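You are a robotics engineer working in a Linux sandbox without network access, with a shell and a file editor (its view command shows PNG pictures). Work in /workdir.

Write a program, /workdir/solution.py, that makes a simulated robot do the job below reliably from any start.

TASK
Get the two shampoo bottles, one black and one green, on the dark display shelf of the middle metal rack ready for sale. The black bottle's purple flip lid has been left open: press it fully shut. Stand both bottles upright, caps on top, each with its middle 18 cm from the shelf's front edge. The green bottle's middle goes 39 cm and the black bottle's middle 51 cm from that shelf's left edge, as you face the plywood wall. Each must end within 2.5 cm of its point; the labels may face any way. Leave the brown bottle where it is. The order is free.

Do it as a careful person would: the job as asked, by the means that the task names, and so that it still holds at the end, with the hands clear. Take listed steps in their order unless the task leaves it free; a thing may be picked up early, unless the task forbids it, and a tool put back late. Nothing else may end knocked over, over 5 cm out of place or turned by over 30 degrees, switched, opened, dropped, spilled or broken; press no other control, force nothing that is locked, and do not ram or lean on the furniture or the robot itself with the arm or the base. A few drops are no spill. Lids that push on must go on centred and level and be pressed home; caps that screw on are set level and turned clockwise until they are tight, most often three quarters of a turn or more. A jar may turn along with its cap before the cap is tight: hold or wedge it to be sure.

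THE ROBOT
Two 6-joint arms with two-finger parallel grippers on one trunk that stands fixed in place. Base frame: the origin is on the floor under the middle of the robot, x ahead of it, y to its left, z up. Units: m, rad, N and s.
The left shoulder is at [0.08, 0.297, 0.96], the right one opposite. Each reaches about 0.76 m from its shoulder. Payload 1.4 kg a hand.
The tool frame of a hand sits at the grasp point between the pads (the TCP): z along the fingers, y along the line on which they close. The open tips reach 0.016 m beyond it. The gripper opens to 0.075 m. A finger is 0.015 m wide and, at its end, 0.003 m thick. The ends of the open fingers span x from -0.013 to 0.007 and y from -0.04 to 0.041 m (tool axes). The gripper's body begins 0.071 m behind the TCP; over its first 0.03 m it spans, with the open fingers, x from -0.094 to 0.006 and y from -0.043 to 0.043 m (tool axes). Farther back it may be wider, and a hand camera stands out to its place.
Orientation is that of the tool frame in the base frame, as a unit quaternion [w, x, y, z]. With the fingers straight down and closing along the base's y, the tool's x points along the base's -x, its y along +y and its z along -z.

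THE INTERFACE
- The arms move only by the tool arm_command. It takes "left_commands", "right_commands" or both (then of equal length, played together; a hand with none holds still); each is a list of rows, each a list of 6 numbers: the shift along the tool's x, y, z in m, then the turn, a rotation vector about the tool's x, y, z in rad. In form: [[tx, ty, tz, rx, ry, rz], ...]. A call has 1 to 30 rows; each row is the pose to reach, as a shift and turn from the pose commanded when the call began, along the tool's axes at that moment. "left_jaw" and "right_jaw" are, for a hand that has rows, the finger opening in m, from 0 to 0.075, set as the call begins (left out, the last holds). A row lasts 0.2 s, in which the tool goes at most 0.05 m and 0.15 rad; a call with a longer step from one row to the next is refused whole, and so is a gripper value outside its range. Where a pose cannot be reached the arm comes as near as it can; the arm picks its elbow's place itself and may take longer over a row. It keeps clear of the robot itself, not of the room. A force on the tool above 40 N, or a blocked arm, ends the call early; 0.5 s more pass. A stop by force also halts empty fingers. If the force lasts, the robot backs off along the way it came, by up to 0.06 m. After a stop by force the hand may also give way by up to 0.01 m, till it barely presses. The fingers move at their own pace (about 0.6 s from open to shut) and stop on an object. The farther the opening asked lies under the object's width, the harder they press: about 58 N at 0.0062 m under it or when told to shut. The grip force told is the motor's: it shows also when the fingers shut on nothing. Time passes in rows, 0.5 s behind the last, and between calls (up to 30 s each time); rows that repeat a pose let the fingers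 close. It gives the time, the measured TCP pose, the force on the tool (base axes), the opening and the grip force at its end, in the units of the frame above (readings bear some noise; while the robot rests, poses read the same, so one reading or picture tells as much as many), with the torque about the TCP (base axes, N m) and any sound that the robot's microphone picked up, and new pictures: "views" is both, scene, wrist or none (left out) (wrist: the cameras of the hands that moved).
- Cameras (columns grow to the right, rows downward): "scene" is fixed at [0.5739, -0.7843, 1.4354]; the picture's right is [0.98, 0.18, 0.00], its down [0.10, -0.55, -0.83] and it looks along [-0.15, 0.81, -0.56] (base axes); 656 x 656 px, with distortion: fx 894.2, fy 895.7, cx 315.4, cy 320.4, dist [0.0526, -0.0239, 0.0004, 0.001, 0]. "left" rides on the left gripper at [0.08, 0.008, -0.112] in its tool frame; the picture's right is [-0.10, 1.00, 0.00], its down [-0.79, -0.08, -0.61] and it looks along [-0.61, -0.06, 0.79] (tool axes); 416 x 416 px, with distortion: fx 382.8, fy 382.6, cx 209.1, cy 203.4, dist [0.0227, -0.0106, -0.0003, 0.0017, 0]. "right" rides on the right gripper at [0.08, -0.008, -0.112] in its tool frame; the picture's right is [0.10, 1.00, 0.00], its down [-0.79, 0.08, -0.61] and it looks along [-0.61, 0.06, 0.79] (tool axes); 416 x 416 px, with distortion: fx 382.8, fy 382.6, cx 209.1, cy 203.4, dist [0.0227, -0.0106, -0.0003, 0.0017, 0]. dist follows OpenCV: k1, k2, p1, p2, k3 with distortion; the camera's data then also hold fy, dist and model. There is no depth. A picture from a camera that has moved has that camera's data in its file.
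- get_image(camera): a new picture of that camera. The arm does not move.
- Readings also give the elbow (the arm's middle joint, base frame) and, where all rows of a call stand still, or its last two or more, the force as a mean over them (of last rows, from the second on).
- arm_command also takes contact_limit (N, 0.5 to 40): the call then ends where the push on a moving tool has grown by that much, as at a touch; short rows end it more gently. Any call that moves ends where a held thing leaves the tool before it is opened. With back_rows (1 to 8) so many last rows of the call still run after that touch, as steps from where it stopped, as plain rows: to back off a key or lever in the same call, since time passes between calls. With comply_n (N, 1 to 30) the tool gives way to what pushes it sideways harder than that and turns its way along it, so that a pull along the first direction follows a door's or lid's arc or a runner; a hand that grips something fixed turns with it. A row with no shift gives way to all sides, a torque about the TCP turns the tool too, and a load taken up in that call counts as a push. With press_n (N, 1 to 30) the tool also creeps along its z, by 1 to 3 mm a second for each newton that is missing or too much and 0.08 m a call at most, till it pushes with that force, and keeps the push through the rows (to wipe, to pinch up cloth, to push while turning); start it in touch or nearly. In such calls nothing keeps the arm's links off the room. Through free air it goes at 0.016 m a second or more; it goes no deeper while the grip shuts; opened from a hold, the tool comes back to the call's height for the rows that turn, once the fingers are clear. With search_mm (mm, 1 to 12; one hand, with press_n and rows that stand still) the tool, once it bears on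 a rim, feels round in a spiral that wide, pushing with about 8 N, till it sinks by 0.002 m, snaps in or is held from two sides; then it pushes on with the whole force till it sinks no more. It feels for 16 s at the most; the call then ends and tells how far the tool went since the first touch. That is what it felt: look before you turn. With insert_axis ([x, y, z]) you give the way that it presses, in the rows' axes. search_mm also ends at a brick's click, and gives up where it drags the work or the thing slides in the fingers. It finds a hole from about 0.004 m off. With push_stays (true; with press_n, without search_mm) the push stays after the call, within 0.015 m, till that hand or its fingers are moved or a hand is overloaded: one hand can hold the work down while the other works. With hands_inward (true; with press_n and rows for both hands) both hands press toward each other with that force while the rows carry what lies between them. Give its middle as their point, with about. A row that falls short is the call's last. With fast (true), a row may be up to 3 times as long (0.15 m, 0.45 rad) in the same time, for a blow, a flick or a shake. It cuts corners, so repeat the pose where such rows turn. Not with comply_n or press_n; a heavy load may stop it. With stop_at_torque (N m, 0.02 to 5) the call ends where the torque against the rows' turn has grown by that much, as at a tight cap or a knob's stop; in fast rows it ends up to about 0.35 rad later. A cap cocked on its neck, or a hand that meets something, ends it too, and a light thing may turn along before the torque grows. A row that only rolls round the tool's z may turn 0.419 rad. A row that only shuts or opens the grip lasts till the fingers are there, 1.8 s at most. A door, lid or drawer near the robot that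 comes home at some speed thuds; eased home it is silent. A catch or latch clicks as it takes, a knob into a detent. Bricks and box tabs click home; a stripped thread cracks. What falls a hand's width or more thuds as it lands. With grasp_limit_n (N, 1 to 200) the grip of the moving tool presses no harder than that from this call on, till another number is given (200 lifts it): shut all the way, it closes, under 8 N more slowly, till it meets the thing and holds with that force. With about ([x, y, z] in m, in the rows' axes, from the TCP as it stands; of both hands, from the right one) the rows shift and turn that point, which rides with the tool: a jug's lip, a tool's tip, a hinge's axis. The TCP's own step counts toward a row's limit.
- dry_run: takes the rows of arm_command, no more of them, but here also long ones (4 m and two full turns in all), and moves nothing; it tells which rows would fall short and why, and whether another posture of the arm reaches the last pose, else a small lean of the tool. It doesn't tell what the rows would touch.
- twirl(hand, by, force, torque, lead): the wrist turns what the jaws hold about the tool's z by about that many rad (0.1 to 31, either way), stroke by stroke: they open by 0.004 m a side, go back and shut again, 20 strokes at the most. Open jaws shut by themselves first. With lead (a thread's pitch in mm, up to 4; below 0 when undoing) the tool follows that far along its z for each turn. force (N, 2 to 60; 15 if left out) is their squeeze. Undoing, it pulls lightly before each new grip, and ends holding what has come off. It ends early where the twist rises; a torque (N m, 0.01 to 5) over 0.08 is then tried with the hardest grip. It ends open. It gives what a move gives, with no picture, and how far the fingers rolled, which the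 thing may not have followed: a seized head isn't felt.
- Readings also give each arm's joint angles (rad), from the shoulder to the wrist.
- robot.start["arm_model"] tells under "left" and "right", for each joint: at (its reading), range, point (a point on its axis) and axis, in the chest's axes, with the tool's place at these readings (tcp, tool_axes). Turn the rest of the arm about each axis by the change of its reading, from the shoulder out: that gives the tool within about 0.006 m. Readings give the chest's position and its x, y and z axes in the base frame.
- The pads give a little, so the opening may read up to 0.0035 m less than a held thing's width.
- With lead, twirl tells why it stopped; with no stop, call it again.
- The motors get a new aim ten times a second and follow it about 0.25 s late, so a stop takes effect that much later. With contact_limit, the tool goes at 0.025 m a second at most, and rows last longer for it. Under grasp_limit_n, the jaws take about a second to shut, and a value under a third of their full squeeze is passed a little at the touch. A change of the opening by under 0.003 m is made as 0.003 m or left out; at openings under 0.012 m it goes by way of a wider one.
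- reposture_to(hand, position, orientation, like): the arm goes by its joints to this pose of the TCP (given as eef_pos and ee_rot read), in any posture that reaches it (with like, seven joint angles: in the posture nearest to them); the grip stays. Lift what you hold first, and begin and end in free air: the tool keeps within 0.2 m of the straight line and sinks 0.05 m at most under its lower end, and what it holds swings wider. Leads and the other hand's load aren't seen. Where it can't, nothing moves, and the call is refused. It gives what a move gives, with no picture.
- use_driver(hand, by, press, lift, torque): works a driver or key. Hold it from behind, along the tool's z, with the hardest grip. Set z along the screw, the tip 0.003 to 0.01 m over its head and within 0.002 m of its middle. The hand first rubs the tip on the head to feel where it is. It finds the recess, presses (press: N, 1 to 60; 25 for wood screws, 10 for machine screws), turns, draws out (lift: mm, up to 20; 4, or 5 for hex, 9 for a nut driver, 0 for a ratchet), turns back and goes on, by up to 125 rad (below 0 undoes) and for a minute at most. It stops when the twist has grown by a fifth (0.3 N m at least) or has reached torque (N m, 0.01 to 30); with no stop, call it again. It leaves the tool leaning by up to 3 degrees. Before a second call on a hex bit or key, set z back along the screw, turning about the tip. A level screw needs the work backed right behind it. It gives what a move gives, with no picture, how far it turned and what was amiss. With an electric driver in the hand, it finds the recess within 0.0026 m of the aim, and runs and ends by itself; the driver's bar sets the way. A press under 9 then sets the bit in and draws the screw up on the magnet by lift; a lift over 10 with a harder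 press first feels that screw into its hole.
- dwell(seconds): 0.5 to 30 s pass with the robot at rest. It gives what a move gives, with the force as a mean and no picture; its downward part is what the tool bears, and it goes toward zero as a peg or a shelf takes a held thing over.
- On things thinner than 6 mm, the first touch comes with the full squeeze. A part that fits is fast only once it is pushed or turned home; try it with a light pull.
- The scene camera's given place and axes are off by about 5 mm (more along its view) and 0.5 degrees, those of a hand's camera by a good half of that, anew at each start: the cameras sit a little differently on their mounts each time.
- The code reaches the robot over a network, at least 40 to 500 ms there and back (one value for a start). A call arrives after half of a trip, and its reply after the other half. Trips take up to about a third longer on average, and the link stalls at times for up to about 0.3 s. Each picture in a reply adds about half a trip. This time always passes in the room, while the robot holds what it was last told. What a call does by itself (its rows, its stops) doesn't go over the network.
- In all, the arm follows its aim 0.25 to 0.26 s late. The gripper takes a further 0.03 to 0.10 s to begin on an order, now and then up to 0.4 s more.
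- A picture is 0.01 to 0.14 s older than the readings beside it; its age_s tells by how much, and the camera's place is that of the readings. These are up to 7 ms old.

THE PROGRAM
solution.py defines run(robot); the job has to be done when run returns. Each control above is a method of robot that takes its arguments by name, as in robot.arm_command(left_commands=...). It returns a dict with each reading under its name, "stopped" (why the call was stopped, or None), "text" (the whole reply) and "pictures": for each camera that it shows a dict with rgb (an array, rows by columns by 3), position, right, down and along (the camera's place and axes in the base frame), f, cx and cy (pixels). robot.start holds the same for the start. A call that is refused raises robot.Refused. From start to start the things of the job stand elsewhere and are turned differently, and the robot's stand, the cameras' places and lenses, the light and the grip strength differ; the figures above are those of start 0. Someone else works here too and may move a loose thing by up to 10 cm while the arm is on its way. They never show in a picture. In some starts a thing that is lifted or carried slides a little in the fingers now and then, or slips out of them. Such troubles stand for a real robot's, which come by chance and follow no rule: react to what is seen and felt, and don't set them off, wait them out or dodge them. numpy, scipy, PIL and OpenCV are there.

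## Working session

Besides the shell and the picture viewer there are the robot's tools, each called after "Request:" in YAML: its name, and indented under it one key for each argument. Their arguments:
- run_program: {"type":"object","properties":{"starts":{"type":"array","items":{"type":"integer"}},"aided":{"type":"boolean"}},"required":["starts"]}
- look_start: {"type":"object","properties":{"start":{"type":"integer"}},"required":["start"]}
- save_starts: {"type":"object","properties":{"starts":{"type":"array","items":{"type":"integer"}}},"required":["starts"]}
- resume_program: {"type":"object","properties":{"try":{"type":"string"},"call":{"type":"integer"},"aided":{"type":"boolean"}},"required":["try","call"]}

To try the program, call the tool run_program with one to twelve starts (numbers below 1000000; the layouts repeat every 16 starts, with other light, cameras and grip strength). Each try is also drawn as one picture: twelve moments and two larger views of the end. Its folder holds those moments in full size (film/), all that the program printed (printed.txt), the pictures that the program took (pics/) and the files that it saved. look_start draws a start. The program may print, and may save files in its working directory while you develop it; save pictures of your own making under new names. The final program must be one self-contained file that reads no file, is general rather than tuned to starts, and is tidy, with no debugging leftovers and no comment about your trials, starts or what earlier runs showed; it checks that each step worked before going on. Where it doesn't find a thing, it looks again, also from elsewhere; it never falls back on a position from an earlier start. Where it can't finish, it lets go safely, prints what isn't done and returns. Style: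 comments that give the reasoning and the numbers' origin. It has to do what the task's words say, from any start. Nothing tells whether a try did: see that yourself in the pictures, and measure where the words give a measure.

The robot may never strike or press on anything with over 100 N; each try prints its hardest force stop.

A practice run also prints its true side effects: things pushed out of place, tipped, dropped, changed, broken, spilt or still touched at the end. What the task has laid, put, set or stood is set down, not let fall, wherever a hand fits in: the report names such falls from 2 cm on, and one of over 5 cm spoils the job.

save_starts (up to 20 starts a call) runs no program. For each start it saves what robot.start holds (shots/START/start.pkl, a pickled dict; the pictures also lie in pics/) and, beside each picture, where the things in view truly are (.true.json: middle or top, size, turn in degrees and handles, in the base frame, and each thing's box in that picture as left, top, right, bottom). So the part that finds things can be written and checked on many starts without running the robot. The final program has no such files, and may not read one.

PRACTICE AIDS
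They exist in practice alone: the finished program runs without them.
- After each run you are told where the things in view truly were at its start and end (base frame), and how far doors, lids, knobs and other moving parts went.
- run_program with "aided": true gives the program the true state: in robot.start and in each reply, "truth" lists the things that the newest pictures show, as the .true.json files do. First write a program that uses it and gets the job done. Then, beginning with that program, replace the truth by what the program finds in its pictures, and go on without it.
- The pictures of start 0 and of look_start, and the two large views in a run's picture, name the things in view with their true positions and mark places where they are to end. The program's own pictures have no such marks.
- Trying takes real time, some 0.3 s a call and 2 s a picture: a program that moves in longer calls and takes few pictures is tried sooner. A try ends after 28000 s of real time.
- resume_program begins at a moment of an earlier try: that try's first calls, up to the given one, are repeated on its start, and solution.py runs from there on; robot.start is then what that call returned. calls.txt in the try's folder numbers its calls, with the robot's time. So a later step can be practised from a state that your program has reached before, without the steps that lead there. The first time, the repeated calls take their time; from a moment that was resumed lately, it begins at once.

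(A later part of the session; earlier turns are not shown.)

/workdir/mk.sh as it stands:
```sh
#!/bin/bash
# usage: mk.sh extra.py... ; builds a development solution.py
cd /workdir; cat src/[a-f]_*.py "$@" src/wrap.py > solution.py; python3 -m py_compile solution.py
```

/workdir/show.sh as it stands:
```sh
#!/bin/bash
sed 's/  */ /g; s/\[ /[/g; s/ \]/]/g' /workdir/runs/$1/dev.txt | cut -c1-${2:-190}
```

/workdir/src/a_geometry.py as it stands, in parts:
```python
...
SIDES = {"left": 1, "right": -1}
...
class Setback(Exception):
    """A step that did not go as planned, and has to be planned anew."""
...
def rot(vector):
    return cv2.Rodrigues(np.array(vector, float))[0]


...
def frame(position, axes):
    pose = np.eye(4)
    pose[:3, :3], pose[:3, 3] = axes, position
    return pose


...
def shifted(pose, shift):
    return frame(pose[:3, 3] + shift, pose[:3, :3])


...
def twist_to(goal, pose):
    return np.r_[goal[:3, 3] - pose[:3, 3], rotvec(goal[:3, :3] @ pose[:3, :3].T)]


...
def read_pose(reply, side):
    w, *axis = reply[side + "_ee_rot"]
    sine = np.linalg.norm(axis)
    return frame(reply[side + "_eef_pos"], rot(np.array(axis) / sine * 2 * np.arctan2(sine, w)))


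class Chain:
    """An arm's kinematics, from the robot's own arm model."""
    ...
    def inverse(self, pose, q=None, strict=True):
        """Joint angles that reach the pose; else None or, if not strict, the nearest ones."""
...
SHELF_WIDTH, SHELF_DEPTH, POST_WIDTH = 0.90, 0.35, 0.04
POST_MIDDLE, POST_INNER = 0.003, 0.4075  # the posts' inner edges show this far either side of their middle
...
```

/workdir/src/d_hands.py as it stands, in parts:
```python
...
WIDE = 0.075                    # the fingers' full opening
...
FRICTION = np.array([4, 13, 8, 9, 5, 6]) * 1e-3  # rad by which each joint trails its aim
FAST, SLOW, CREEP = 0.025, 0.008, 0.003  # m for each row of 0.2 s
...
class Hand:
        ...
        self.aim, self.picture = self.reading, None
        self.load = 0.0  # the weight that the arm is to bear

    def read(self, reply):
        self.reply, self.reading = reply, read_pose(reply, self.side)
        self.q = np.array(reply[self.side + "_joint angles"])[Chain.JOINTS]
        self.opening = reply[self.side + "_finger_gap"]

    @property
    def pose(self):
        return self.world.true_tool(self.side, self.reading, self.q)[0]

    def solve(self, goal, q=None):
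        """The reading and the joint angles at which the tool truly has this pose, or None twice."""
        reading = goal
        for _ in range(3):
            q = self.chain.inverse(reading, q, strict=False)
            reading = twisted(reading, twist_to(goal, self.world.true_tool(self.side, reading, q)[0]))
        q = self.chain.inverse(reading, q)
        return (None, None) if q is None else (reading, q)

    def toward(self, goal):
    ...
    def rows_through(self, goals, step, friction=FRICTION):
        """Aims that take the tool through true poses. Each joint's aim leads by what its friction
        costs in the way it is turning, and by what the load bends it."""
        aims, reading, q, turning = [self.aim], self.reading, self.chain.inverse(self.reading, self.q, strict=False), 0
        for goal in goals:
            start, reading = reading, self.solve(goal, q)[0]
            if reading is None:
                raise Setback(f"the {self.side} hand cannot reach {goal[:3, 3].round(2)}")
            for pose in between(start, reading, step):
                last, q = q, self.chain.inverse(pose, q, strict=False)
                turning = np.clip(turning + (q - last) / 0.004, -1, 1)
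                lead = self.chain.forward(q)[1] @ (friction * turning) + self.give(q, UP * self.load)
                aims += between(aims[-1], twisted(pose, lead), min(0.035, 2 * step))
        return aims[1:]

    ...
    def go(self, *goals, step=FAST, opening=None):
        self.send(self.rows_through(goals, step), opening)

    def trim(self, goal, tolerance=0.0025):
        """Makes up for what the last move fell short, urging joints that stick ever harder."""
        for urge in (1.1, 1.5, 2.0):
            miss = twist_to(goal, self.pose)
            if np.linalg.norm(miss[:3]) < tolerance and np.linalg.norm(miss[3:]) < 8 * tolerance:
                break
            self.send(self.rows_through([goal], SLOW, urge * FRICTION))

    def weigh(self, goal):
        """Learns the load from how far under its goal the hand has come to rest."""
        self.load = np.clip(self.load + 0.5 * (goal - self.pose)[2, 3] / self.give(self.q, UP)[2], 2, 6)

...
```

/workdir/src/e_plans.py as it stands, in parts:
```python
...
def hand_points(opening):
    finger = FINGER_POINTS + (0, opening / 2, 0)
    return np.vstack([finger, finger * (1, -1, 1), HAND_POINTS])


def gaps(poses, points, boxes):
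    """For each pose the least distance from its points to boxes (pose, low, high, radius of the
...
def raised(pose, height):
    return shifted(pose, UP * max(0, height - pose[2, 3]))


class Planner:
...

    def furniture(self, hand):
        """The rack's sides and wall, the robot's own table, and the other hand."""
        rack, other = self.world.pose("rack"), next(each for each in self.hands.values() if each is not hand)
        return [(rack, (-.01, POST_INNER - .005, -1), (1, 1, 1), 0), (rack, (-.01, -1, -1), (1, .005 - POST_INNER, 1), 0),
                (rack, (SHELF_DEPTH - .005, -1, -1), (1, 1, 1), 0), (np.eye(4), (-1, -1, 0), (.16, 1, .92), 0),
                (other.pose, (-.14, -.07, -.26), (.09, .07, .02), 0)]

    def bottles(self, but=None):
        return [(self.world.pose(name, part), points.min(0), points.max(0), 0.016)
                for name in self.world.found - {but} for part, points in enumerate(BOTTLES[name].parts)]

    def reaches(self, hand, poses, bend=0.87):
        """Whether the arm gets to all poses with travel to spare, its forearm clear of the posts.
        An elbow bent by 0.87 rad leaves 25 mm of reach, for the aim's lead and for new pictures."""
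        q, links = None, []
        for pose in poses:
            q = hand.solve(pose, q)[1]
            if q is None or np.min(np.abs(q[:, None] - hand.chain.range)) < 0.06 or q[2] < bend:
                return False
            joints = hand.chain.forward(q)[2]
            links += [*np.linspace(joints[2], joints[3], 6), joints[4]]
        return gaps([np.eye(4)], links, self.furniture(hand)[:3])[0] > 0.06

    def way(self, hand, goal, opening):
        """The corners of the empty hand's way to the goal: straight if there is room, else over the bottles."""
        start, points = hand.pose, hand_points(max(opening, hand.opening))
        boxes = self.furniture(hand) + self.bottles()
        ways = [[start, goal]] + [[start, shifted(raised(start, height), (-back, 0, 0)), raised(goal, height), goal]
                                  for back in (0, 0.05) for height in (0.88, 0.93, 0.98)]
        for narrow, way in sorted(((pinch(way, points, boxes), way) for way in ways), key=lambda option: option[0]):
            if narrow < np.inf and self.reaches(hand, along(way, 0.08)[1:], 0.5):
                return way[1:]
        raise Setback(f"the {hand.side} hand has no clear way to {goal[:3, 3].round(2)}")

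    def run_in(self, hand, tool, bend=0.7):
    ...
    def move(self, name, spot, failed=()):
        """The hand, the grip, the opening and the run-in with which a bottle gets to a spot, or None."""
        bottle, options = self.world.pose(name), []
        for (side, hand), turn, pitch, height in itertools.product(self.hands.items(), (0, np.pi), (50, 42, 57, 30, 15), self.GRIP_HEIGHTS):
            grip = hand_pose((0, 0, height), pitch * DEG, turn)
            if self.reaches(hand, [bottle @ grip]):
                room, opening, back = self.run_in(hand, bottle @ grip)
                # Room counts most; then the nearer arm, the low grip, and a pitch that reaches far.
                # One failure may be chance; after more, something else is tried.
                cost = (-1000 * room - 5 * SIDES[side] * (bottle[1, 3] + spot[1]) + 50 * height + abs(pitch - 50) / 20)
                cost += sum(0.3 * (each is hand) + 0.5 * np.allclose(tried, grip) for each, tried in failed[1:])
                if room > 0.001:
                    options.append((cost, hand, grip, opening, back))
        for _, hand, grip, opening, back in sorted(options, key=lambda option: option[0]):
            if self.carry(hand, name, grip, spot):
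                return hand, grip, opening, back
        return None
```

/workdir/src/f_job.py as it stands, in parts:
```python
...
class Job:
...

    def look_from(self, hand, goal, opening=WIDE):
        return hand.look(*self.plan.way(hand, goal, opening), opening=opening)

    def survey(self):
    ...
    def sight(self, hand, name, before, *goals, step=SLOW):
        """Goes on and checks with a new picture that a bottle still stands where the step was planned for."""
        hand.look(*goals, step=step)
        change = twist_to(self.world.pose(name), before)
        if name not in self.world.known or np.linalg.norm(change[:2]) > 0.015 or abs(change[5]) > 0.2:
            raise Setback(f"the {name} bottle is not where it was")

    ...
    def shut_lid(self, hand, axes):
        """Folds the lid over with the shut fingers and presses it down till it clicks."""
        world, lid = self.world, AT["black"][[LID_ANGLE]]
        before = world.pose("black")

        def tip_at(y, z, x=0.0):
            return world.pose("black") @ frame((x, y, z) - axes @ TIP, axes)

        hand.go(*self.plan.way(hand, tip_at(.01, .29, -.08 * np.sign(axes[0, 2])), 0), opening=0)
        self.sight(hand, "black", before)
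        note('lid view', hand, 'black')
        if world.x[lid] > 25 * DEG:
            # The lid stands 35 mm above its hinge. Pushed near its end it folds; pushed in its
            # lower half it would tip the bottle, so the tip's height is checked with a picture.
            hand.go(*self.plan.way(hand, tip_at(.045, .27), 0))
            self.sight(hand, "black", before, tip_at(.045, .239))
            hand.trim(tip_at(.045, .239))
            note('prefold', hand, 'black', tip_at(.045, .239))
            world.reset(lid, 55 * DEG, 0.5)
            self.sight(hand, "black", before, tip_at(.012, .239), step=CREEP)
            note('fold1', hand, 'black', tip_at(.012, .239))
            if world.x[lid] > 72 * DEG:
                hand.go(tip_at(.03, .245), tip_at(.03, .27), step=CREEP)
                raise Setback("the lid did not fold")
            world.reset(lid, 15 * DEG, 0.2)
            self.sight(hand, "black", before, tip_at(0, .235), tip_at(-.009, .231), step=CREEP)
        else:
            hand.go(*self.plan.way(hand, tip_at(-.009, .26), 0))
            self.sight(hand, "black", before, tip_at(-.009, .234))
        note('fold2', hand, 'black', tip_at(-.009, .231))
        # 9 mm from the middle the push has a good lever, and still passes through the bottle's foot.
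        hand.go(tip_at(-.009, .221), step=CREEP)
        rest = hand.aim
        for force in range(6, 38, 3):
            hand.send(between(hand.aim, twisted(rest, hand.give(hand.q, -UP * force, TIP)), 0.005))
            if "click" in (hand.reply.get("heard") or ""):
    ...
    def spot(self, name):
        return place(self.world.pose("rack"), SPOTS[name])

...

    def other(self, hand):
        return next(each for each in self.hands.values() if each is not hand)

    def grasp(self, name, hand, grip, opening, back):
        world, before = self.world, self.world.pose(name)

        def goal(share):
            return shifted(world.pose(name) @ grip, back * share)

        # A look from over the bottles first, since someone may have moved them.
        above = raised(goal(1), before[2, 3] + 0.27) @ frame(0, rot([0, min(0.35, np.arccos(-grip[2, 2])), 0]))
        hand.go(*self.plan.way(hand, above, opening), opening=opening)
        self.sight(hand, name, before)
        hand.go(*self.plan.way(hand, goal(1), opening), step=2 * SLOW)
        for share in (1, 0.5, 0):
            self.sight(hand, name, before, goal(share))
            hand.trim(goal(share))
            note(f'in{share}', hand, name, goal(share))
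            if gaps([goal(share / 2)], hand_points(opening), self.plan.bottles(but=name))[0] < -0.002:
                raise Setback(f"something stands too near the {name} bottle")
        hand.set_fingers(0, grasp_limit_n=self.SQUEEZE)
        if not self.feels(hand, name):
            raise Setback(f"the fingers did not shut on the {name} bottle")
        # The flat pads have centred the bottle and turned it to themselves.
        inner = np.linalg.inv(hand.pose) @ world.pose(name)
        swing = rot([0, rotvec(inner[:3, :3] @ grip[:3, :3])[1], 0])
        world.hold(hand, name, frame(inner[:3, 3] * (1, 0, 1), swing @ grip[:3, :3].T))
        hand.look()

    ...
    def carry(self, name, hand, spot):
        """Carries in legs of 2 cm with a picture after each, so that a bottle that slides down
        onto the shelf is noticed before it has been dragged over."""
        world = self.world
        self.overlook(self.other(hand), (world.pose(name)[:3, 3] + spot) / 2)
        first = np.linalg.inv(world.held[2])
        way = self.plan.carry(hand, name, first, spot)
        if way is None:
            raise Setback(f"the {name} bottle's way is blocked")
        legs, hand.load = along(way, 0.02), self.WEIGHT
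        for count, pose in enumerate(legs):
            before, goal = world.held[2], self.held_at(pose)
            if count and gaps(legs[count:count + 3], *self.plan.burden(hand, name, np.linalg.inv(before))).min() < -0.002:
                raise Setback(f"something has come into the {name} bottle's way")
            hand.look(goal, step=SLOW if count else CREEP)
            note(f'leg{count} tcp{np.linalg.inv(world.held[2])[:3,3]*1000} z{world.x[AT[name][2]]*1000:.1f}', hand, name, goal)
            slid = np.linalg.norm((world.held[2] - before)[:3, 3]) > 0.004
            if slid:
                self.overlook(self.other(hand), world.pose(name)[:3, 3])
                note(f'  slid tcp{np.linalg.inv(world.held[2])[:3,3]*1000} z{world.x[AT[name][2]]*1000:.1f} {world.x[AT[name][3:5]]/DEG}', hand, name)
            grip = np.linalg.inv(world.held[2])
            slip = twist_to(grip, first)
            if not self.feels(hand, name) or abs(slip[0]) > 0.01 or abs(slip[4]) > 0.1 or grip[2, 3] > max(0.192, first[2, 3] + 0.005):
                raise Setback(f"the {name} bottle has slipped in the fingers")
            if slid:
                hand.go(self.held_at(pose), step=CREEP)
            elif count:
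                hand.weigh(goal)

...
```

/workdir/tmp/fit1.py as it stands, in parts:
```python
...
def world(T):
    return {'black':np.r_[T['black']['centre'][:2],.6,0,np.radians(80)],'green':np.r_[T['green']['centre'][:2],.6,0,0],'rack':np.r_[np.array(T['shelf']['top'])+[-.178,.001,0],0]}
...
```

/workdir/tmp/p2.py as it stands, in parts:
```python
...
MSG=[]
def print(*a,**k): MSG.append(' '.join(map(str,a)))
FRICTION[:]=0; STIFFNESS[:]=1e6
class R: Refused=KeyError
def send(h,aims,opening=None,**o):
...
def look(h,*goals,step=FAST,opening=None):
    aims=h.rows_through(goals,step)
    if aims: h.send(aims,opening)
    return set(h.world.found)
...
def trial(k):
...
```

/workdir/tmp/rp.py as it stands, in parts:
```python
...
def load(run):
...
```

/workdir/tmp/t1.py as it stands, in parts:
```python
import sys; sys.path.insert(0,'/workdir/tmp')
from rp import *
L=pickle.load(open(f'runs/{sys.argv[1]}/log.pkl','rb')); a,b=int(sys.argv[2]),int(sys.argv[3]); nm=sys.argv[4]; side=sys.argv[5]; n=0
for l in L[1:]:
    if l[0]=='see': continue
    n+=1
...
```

```bash
cd /workdir; sed -i 's/^FRICTION\[:\]=0;/import rp; rp.note=note; rp.print=print\nFRICTION[:]=0;/' tmp/p2.py; export OMP_NUM_THREADS=1 OPENBLAS_NUM_THREADS=1; (timeout 500 python3 tmp/p2.py 0 64 0 > tmp/p2a.txt 2>&1 & timeout 500 python3 tmp/p2.py 64 128 30 > tmp/p2b.txt 2>&1; wait); cat tmp/p2a.txt tmp/p2b.txt | cut -c1-300
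```

```text
21 bla[546 -22] gre[492  32] black0 f[ 450. -100.] least1 moves2 5s [] []
44 bla[446  46] bro[603 265] gre[434 255] green0 f[ 400. -100.] least13 moves23 45s ['the green bottle stands 32.9 cm from its spot'] [' the left hand has no clear way to [0.4 0.2 0.9].']
bad 1 of 64
85 bla[495 -27] gre[579  21] green-16 f[ 450. -100.] least13 moves4 7s [] [' the right hand has no clear way to [0.5 0.  0.9].']
92 bla[499  77] bro[603 265] gre[449 192] black-10 f[ 400. -100.] least15 moves4 8s [] [' the right hand has no clear way to [0.5 0.1 0.9].']
110 bla[498 -27] bro[603 281] gre[460 323] green-26 f[400. -50.] least13 moves1 8s ['the green bottle stands 33.5 cm from its spot'] []
123 bla[576  38] gre[530 158] black-19 f[400. -50.] least13 moves4 10s [] [' the right hand has no clear way to [0.5 0.1 0.9].']
bad 1 of 64
```

```bash
cd /workdir; ./show.sh 017_start50 150 | sed -n '/PLAN black/,/leg1 /p' | grep -v see; python3 tmp/t1.py 017_start50 32 41 black right | grep -v "^\[" | cut -c1-130; ./show.sh 017_start45 150 | sed -n '/PLAN green/,/leg1 /p' | grep -v see; python3 tmp/t1.py 017_start45 59 67 green left | grep -v "^\[" | cut -c1-130
```

```text
PLAN black ('right', np.float64(168.0), 50, 0.075, array([-68.9, 0.7, 57.9]))
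#32 in1 d[0.1 -0.5 0.6][0. -0. 0.1] T[485 -47 705] tilt0 lid-0.0
#33 in0.5 d[-1.5 1.9 -0.1][-0.1 0.1 0.2] T[485 -47 705] tilt0 lid-0.0
#37 in0 d[-3. -0.7 -6.9][-0.3 0.2 -0.1] T[485 -47 705] tilt0 lid-0.0
#41 leg0 tcp[-4.2 0. 159.5] z10.2 d[-1.8 -1.7 -4.2][-0.3 0.5 -0.3] W3.6 gap36.5 T[483 -51 714] tilt1 lid0.0
#42 leg1 tcp[-4.2 0. 160.] z11.0 d[-1. -0.6 -2.2][-0.3 0.5 -0.2] W3.6 gap36.5 T[491 -66 716] tilt1 lid0.0
32 [] tcp[412.2 -35.5 837.6] pitch52.4 gap75.0 F[ 3.   2.7 -3.1] g0.1 c[485. -47. 705.] t0 piv[485. -29. 811.]
33 ['right'] tcp[446.5 -35.4 807.8] pitch52.4 gap75.0 F[-2.6 -2.1  2. ] g0.1 c[485. -47. 705.] t0 piv[485. -29. 811.]
34 ['right'] tcp[482.9 -37.3 778.9] pitch52.4 gap75.0 F[-3.5 -2.1  1.8] g0.1 c[485. -47. 705.] t0 piv[485. -29. 811.]
35 [] tcp[478.3 -39.2 777.2] pitch52.5 gap75.0 F[ 4.6  3.6 -5.2] g0.0 c[485. -47. 705.] t0 piv[485. -29. 811.]
36 [] tcp[481.8 -38.5 783.5] pitch52.5 gap75.0 F[-1.  -1.1 -3. ] g0.0 c[485. -47. 705.] t0 piv[485. -29. 811.]
37 [] tcp[477.4 -38.8 773.1] pitch52.4 gap75.0 F[1.2 0.5 2.6] g0.1 c[485. -47. 705.] t0 piv[485. -29. 811.]
38 [] tcp[476.2 -38.5 772. ] pitch52.2 gap36.5 F[-1.8 -2.   1.9] g32.8 c[485. -50. 705.] t0 piv[485. -32. 811.]
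39 ['right'] tcp[476.2 -38.5 772. ] pitch52.2 gap36.5 F[-1.6 -1.4  1.2] g32.3 c[485. -50. 705.] t0 piv[485. -32. 811.]
40 ['left'] tcp[476.2 -38.5 772. ] pitch52.2 gap36.5 F[-1.7 -1.8  1.9] g32.9 c[485. -50. 705.] t0 piv[485. -32. 811.]
41 ['right'] tcp[476.2 -39.9 782.8] pitch52.0 gap36.5 F[ 0.1  0.  -6.6] g32.4 c[483. -51. 714.] t1 piv[484. -32. 819.]
PLAN green ('left', np.float64(168.0), 50, 0.075, array([-68.9, -0.1, 57.9]))
#58 in1 d[0.6 -0.9 -0.2][-0.1 -0.3 -0.3] T[434 125 703] tilt0
#60 in0.5 d[-1.9 0.8 -0.5][0.1 0.4 0.1] T[434 125 703] tilt0
#64 in0 d[-4.7 2. -8.1][0.4 1. -0.2] T[434 125 703] tilt0
#68 leg0 tcp[-7. 0. 159.2] z13.1 d[-1.7 -1. -0.9][0.4 0.5 -0.3] W3.6 gap35.5 T[431 127 716] tilt1
#69 leg1 tcp[-7. 0. 159.2] z13.6 d[-1.6 2. -0.4][0.2 0.2 -0.1] W3.6 gap35.5 T[446 117 716] tilt2
59 ['left'] tcp[402.1 121.8 797.6] pitch50.4 gap75.1 F[-3.1  1.   2.1] g0.0 c[434. 125. 703.] t0 piv[625. 240. 609.]
60 [] tcp[400.1 125.6 797.3] pitch49.7 gap75.1 F[ 1.1 -1.2 -3.3] g0.0 c[434. 125. 703.] t0 piv[625. 240. 609.]
61 ['left'] tcp[436.3 122.9 767.9] pitch50.1 gap75.1 F[-2.1  1.7  2.5] g0.1 c[434. 125. 703.] t0 piv[625. 240. 609.]
62 [] tcp[434.1 125.2 767.6] pitch49.8 gap75.1 F[ 2.2 -3.3 -3.5] g0.2 c[434. 125. 703.] t0 piv[625. 240. 609.]
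63 [] tcp[438.2 124.9 771.7] pitch50.4 gap75.1 F[-1.3 -0.3 -1.3] g0.0 c[434. 125. 703.] t0 piv[625. 240. 609.]
64 [] tcp[431.6 127.1 761.4] pitch49.0 gap75.1 F[-1.4  0.2  2.1] g0.1 c[434. 125. 703.] t0 piv[625. 240. 609.]
65 [] tcp[429.3 126.9 760.7] pitch48.9 gap35.5 F[-0.8  0.2  3.3] g34.1 c[434. 127. 703.] t1 piv[625. 240. 609.]
66 ['left'] tcp[429.3 126.8 760.7] pitch48.9 gap35.5 F[-0.2  1.4  3.4] g33.4 c[434. 127. 703.] t1 piv[625. 240. 609.]
67 ['right'] tcp[429.3 126.8 760.7] pitch48.9 gap35.5 F[-0.5 -0.2  2.7] g33.8 c[434. 127. 703.] t1 piv[625. 240. 609.]
```

```bash
cd /workdir; cat > tmp/fr3.py <<'E'
import sys; sys.path.insert(0,'/workdir/tmp')
from rp import *
np.set_printoptions(precision=0,suppress=True)
out={}
for run in sys.argv[1:]:
    L=pickle.load(open(f'runs/{run}/log.pkl','rb')); S=L[0][2]
    for side in SIDES:
        ch=Chain(S,side); aim=read_pose(S,side); q=np.array(S[side+'_joint angles'])[Chain.JOINTS]; qr=q; turning=np.zeros(6); rows=[]
        for l in L[1:]:
            if l[0]=='see' or side+'_commands' not in l[1]: continue
            base=aim
            for r in l[1][side+'_commands']:
                aim=base@frame(r[:3],rot(r[3:])); last,q=q,ch.inverse(aim,q,strict=False); turning=np.clip(turning+(q-last)/np.array([.006,.02,.012,.014,.008,.01]),-1,1)
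            r=l[2]; qr=ch.inverse(read_pose(r,side),q,strict=False); gap=r[side+'_finger_gap']
            if gap>.04: rows.append((turning.copy(),(q-qr)*1000))
        t=np.array([r[0] for r in rows]); e=np.array([r[1] for r in rows]); f=[];b=[];s=[]
        for j in range(6):
            k=np.abs(t[:,j])>.99; A=np.c_[t[k,j],np.ones(k.sum())]; c=np.linalg.lstsq(A,e[k,j],rcond=None)[0]; f.append(c[0]); b.append(c[1]); s.append(np.std(e[k,j]-A@c))
        print(run[4:],side[0],len(rows),'fric',np.array(f),'bias',np.array(b),'sd',np.array(s))
E
python3 tmp/fr3.py 017_start{10,33,44,45,47,48,49,50} 016_start{46,43,41}
```

```text
start10 l 18 fric [2. 6. 6. 5. 3. 5.] bias [-2.  1. -6.  2.  0. -4.] sd [4. 5. 4. 3. 2. 5.]
start10 r 37 fric [3. 6. 8. 7. 7. 7.] bias [-1.  1. -1. -0.  1.  0.] sd [5. 5. 5. 5. 4. 5.]
start33 l 21 fric [3. 8. 7. 5. 7. 4.] bias [-1. -1. -1. -2. -0.  0.] sd [2. 5. 3. 3. 3. 3.]
start33 r 21 fric [5. 7. 6. 6. 7. 6.] bias [ 2.  1. -3.  1.  4.  2.] sd [2. 5. 2. 4. 3. 3.]
start44 l 19 fric [3. 7. 8. 5. 4. 4.] bias [-0. -2.  1. -2. -0.  0.] sd [3. 5. 4. 5. 3. 5.]
start44 r 21 fric [3. 8. 7. 6. 5. 6.] bias [-2. -0.  2. -2. -1. -3.] sd [4. 5. 3. 5. 3. 5.]
start45 l 22 fric [5. 7. 7. 6. 6. 8.] bias [-2.  2. -3. -1.  1. -2.] sd [2. 5. 3. 5. 3. 3.]
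start45 r 22 fric [4. 6. 7. 5. 7. 6.] bias [ 2.  3. -3. -0.  1.  2.] sd [3. 4. 3. 4. 2. 3.]
start47 l 20 fric [4. 8. 8. 4. 7. 6.] bias [-1.  3. -4.  0.  2. -1.] sd [2. 5. 5. 6. 2. 3.]
start47 r 20 fric [5. 6. 8. 7. 7. 7.] bias [ 1.  0. -2.  1.  2.  1.] sd [2. 5. 4. 5. 3. 3.]
start48 l 25 fric [3. 8. 7. 6. 6. 6.] bias [ 3.  0. -1. -2.  4.  3.] sd [3. 5. 4. 6. 3. 4.]
start48 r 11 fric [4. 5. 8. 6. 3. 3.] bias [ 0. -0. -1. -0. -2. -1.] sd [2. 3. 2. 2. 3. 2.]
start49 l 19 fric [5. 8. 9. 5. 8. 7.] bias [-1. -1. -0. -1. -1.  0.] sd [3. 4. 3. 3. 3. 4.]
start49 r 20 fric [5. 7. 8. 6. 7. 5.] bias [-1. -1.  1. -0.  0. -1.] sd [2. 4. 3. 3. 2. 3.]
start50 l 22 fric [3. 7. 8. 6. 6. 6.] bias [ 1.  2. -4.  2.  2.  2.] sd [1. 4. 5. 6. 3. 3.]
start50 r 31 fric [3. 9. 9. 6. 5. 5.] bias [ 1.  0. -1.  1.  3. -0.] sd [2. 4. 3. 6. 4. 3.]
start46 l 19 fric [4. 7. 9. 5. 4. 7.] bias [ 0.  1. -0. -3.  1. -1.] sd [1. 6. 3. 6. 3. 3.]
start46 r 23 fric [ 3.  7. 10.  7.  4.  5.] bias [-0.  2. -4.  2.  0.  2.] sd [2. 6. 4. 4. 2. 4.]
start43 l 21 fric [2. 8. 8. 7. 7. 5.] bias [ 3.  1. -1. -1.  3.  2.] sd [4. 5. 4. 5. 3. 4.]
start43 r 24 fric [ 5. 10.  7.  6.  6.  7.] bias [-2. -1. -1. -1. -1. -3.] sd [3. 5. 5. 4. 3. 3.]
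start41 l 22 fric [4. 7. 7. 7. 5. 7.] bias [-2.  1. -2. -1.  0. -1.] sd [3. 5. 4. 5. 3. 3.]
start41 r 23 fric [6. 9. 8. 5. 6. 6.] bias [ 0.  1. -3.  1.  1.  1.] sd [3. 7. 7. 4. 3. 4.]
```

```bash
cd /workdir; python3 - <<'E'
p='src/d_hands.py'; s=open(p).read()
a=s.index('    def trim('); b=s.index('    def weigh(')
s=s[:a]+'''    def trim(self, goal):
        """Brings the tool to within 3 mm of a goal that it is near. A joint that sticks is urged
        harder the next time, one that overshoots less."""
        friction = 0.7 * FRICTION
        for _ in range(4):
            miss, wanted = twist_to(goal, self.pose), self.solve(goal, self.q)[1]
            if wanted is None or np.linalg.norm(miss[:3]) < 0.003 and np.linalg.norm(miss[3:]) < 0.02:
                break
            way = np.sign(wanted - self.angles)
            self.send(self.rows_through([goal], SLOW, friction))
            friction = np.clip(friction + way * (wanted - self.angles), 0, 2 * FRICTION)

'''+s[b:]
s=s.replace('''    def solve(self, goal, q=None):''','''    @property
    def angles(self):
        """The joint angles at which the arm's model gives the reading."""
        return self.chain.inverse(self.reading, self.q, strict=False)

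    def solve(self, goal, q=None):''')
s=s.replace("self.reading, self.chain.inverse(self.reading, self.q, strict=False), 0","self.reading, self.angles, 0")
open(p,'w').write(s)
E
cat >> tmp/p2.py <<'E'
if V: builtins.print('\n'.join(MSG[:12]))
E
export OMP_NUM_THREADS=1; python3 tmp/p2.py 85 86 30 v | cut -c1-200; cat > tmp/p3.py <<'E'
import sys; sys.argv=['',44,44,0]; exec(open('tmp/p2.py').read())
Job.ROUNDS=2; trial(44); W=J.world; name='green'
hand,grip,opening,back=J.plan.move(name,J.spot(name)); before=W.pose(name)
g1=shifted(before@grip,back); above = raised(g1, before[2, 3] + 0.27) @ frame(0, rot([0, min(0.35, np.arccos(-grip[2, 2])), 0]))
builtins.print(hand.pose[:3,3]*1000, above[:3,3]*1000, g1[:3,3]*1000, hand.solve(above)[1], hand.solve(g1)[1], hand.chain.range.T, gaps([above],hand_points(opening),J.plan.furniture(hand)+J.plan.bottles())*1000, J.plan.reaches(hand,[above],.5))
E
python3 tmp/p3.py | cut -c1-300
```

```text
85 bla[495 -27] gre[579  21] green-16 f[ 450. -100.] least13 moves4 8s [] [' the right hand has no clear way to [0.5 0.  0.9].']
bad 0 of 1
PLAN black ('right', np.float64(168.0), 50, 0.075, array([-68.9,   0. ,  57.9]))
PLAN green ('right', np.float64(168.0), 50, 0.075, array([-66.2,  19.1,  57.9]))
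Starting the step again: the right hand has no clear way to [0.5 0.  0.9].
PLAN green ('right', np.float64(168.0), 50, 0.075, array([-66.2,  19.1,  57.9]))
Starting the step again: the right hand has no clear way to [0.5 0.  0.9].
PLAN green ('left', np.float64(168.0), 57, 0.075, array([-66.2,  19.1,  57.9]))
bad 0 of 0
44 bla[446  46] bro[603 265] gre[434 255] green0 f[ 400. -100.] least13 moves1 3s ['the green bottle stands 32.9 cm from its spot'] []
[ 210.  280. 1000.] [365.  254.6 870. ] [365.  254.6 825.9] [ 0.2 -0.   2.4  0.3  1.7  0.2] [ 0.2 -0.   2.8 -0.5  1.7  0.1] [[-2.6 -1.5  0.  -1.5  0.  -2.1]
 [ 3.   2.1  3.1  1.5  3.1  2.1]] [2.9] True
```

```bash
cd /workdir; python3 - <<'E'
p='src/e_plans.py'; s=open(p).read()
s=s.replace('''        """The corners of the empty hand's way to the goal: straight if there is room, else over the bottles."""''','''        """The corners of the empty hand's way to the goal, straight or else over the bottles, or None."""''')
s=s.replace('''        raise Setback(f"the {hand.side} hand has no clear way to {goal[:3, 3].round(2)}")
''','''        return None
''')
open(p,'w').write(s)
p='src/f_job.py'; s=open(p).read()
s=s.replace('''    def look_from(self, hand, goal, opening=WIDE):
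        return hand.look(*self.plan.way(hand, goal, opening), opening=opening)
''','''    def way(self, hand, opening, *goals):
        """The way to the first of the goals that the empty hand can get to."""
        for goal in goals:
            way = self.plan.way(hand, goal, opening)
            if way:
                return way
        raise Setback(f"the {hand.side} hand has no clear way to {goals[0][:3, 3].round(2)}")

    def look_from(self, hand, goal):
        return hand.look(*self.way(hand, WIDE, goal), opening=WIDE)
''')
s=s.replace('''hand.go(*self.plan.way(hand, tip_at(.01, .29, -.08 * np.sign(axes[0, 2])), 0), opening=0)''','''views = [tip_at(y, .29, -back * np.sign(axes[0, 2])) for y, back in ((.01, .08), (.01, .04), (.045, 0))]
        hand.go(*self.way(hand, 0, *views), opening=0)''')
s=s.replace("self.plan.way(hand, tip_at(.045, .27), 0)","self.way(hand, 0, tip_at(.045, .27))")
s=s.replace("self.plan.way(hand, tip_at(-.009, .26), 0)","self.way(hand, 0, tip_at(-.009, .26))")
s=s.replace('''        above = raised(goal(1), before[2, 3] + 0.27) @ frame(0, rot([0, min(0.35, np.arccos(-grip[2, 2])), 0]))
        hand.go(*self.plan.way(hand, above, opening), opening=opening)
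        self.sight(hand, name, before)
        hand.go(*self.plan.way(hand, goal(1), opening), step=2 * SLOW)
''','''        above = raised(goal(1), before[2, 3] + 0.27)
        steeper = above @ frame(0, rot([0, min(0.35, np.arccos(-grip[2, 2])), 0]))
        hand.go(*self.way(hand, opening, steeper, above, goal(1)), opening=opening)
        self.sight(hand, name, before)
        hand.go(*self.way(hand, opening, goal(1)), step=2 * SLOW)
''')
open(p,'w').write(s)
E
grep -n "plan.way" src/f_job.py; export OMP_NUM_THREADS=1 OPENBLAS_NUM_THREADS=1; (timeout 560 python3 tmp/p2.py 0 200 0 > tmp/p2a.txt 2>&1 & timeout 560 python3 tmp/p2.py 200 380 30 > tmp/p2b.txt 2>&1; wait); cat tmp/p2a.txt tmp/p2b.txt | cut -c1-260
```

```text
24:            way = self.plan.way(hand, goal, opening)
21 bla[546 -22] gre[492  32] black0 f[ 450. -100.] least1 moves2 6s [] []
76 bla[446  46] bro[603 265] gre[515 239] green0 f[ 400. -100.] least13 moves23 42s ['the green bottle stands 28.6 cm from its spot'] [' the left hand has no clear way to [0.5 0.2 0.9].']
219 bla[557  96] gre[530 158] black-15 f[400. -50.] least1 moves2 6s [] []
220 bla[446  46] bro[603 265] gre[526 240] green-20 f[ 400. -100.] least13 moves1 8s ['the green bottle stands 28.5 cm from its spot'] []
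236 bla[446  46] bro[603 265] gre[430 250] green-17 f[ 400. -100.] least13 moves1 9s ['the green bottle stands 32.6 cm from its spot'] []
```

```bash
cd /workdir; python3 - <<'E'
p='src/e_plans.py'; s=open(p).read()
a=s.index('    def furniture('); b=s.index('    def bottles(')
s=s[:a]+'''    def rack(self):
        """The wall, the posts, and the neighbouring racks with whatever stands in them."""
        pose, inner = self.world.pose("rack"), POST_INNER - 0.005
        boxes = [(pose, (SHELF_DEPTH - .005, -1, -1), (1, 1, 1), 0)]
        for front, rear, side in ((-.01, .05, inner), (SHELF_DEPTH - .05, 1, inner), (0, 1, SHELF_WIDTH / 2)):
            boxes += [(pose, (front, side, -1), (rear, 1, 1), 0), (pose, (front, -1, -1), (rear, -side, 1), 0)]
        return boxes

    def furniture(self, hand):
        """The rack, the robot's own table, and the other hand."""
        return self.rack() + [(np.eye(4), (-1, -1, 0), (.16, 1, .92), 0),
                              (self.other(hand).pose, (-.14, -.07, -.26), (.09, .07, .02), 0)]

    def other(self, hand):
        return next(each for each in self.hands.values() if each is not hand)

'''+s[b:]
s=s.replace("links, self.furniture(hand)[:3])","links, self.rack())")
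s=s.replace("hand_points(max(opening, hand.opening))","hand_points(opening)")
open(p,'w').write(s)
p='src/f_job.py'; s=open(p).read()
s=s.replace('''    def other(self, hand):
        return next(each for each in self.hands.values() if each is not hand)

''','').replace("self.other(hand)","self.plan.other(hand)")
open(p,'w').write(s)
E
export OMP_NUM_THREADS=1 OPENBLAS_NUM_THREADS=1; (python3 tmp/p2.py 76 77 0 v | head -1 & (python3 tmp/p2.py 220 221 30 v | head -1;  python3 tmp/p2.py 236 237 30 v | head -1; python3 tmp/p2.py 110 111 30 v | head -1); wait) | cut -c1-250; python3 tmp/p2.py 0 16 0; ./mk.sh
```

```text
220 bla[446  46] bro[603 265] gre[526 240] green-20 f[ 400. -100.] least13 moves1 8s ['the green bottle stands 28.5 cm from its spot'] []
236 bla[446  46] bro[603 265] gre[430 250] green-17 f[ 400. -100.] least13 moves1 8s ['the green bottle stands 32.6 cm from its spot'] []
110 bla[498 -27] bro[603 281] gre[460 323] green-26 f[400. -50.] least13 moves1 8s ['the green bottle stands 33.5 cm from its spot'] []
76 bla[446  46] bro[603 265] gre[515 239] green0 f[ 400. -100.] least13 moves23 42s ['the green bottle stands 28.6 cm from its spot'] [' the left hand has no clear way to [0.5 0.2 0.9].']
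bad 0 of 16Exception ignored on flushing sys.stdout:
BrokenPipeError: [Errno 32] Broken pipe
Exception ignored on flushing sys.stdout:
BrokenPipeError: [Errno 32] Broken pipe
Exception ignored on flushing sys.stdout:
BrokenPipeError: [Errno 32] Broken pipe
```

View /workdir/runs/017_start48/film.png

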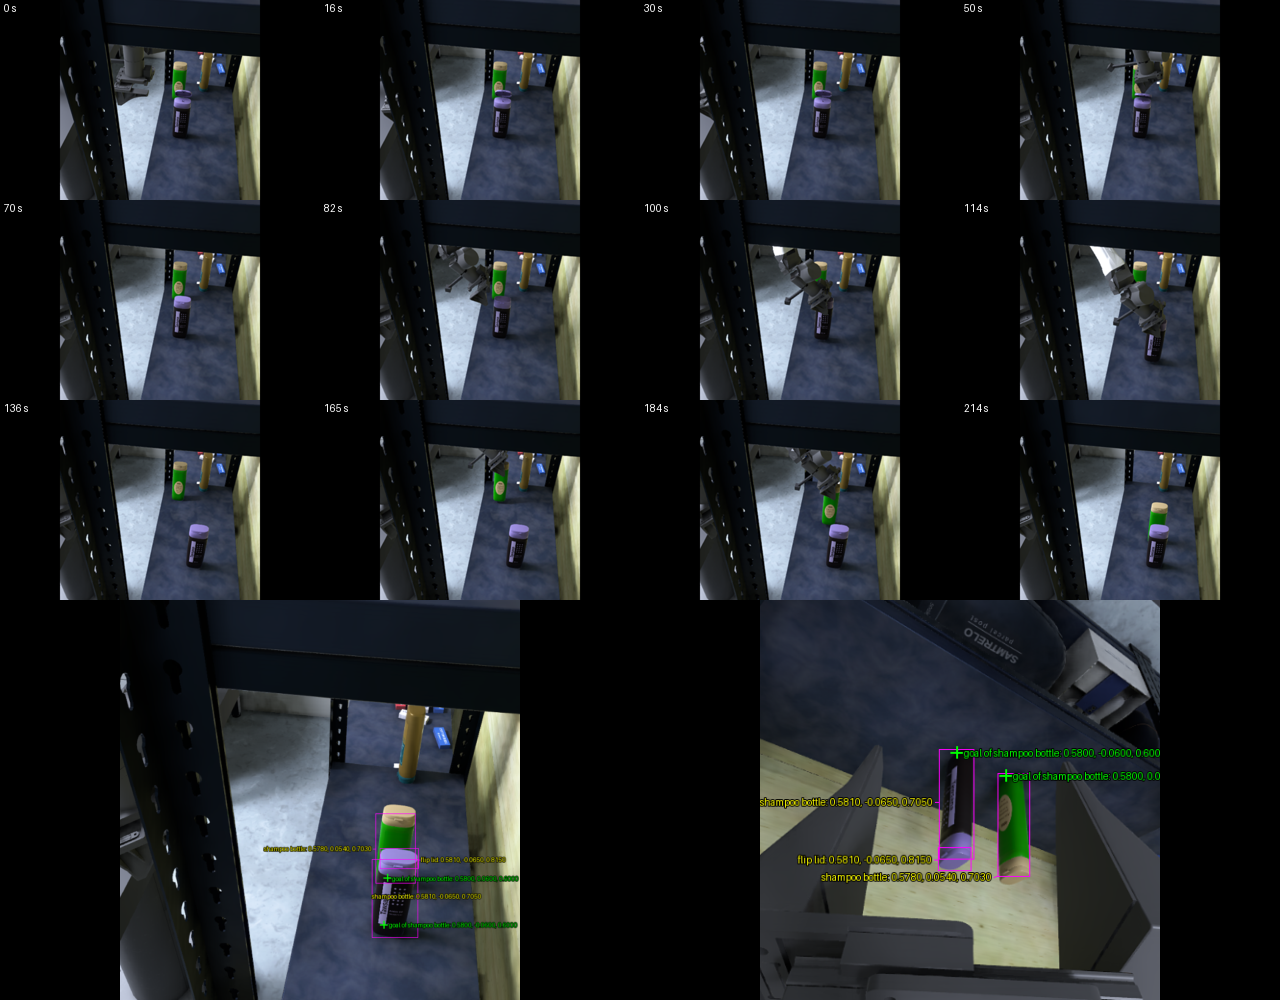

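```bash
cd /workdir; python3 - <<'E'
p='src/e_plans.py'; s=open(p).read()
s=s.replace('''        for narrow, way in sorted(''','''        # Near a front post the hand has to line up outside the rack.
        outer, inner = sorted((start, goal), key=lambda pose: pose[0, 3])
        ways += [[start, frame((outer[0, 3] + 0.03, share * inner[1, 3], 0.96), inner[:3, :3]), goal] for share in (1, 0.8)]
        for narrow, way in sorted(''')
s=s.replace("straight or else over the bottles, or None.","as straight as there is room for, or None.")
open(p,'w').write(s)
E
export OMP_NUM_THREADS=1 OPENBLAS_NUM_THREADS=1; (python3 tmp/p2.py 76 77 0 v 2>&1| head -4 & python3 tmp/p2.py 0 16 0; wait) | cut -c1-250; ./mk.sh
```

```text
76 bla[446  46] bro[603 265] gre[515 239] green0 f[ 400. -100.] least12 moves2 3s [] []
bad 0 of 1
PLAN black ('right', np.float64(168.0), 50, 0.075, array([-68.9,   0. ,  57.9]))
PLAN green ('left', np.float64(168.0), 50, 0.075, array([-0.,  0., 90.]))
bad 0 of 16
```

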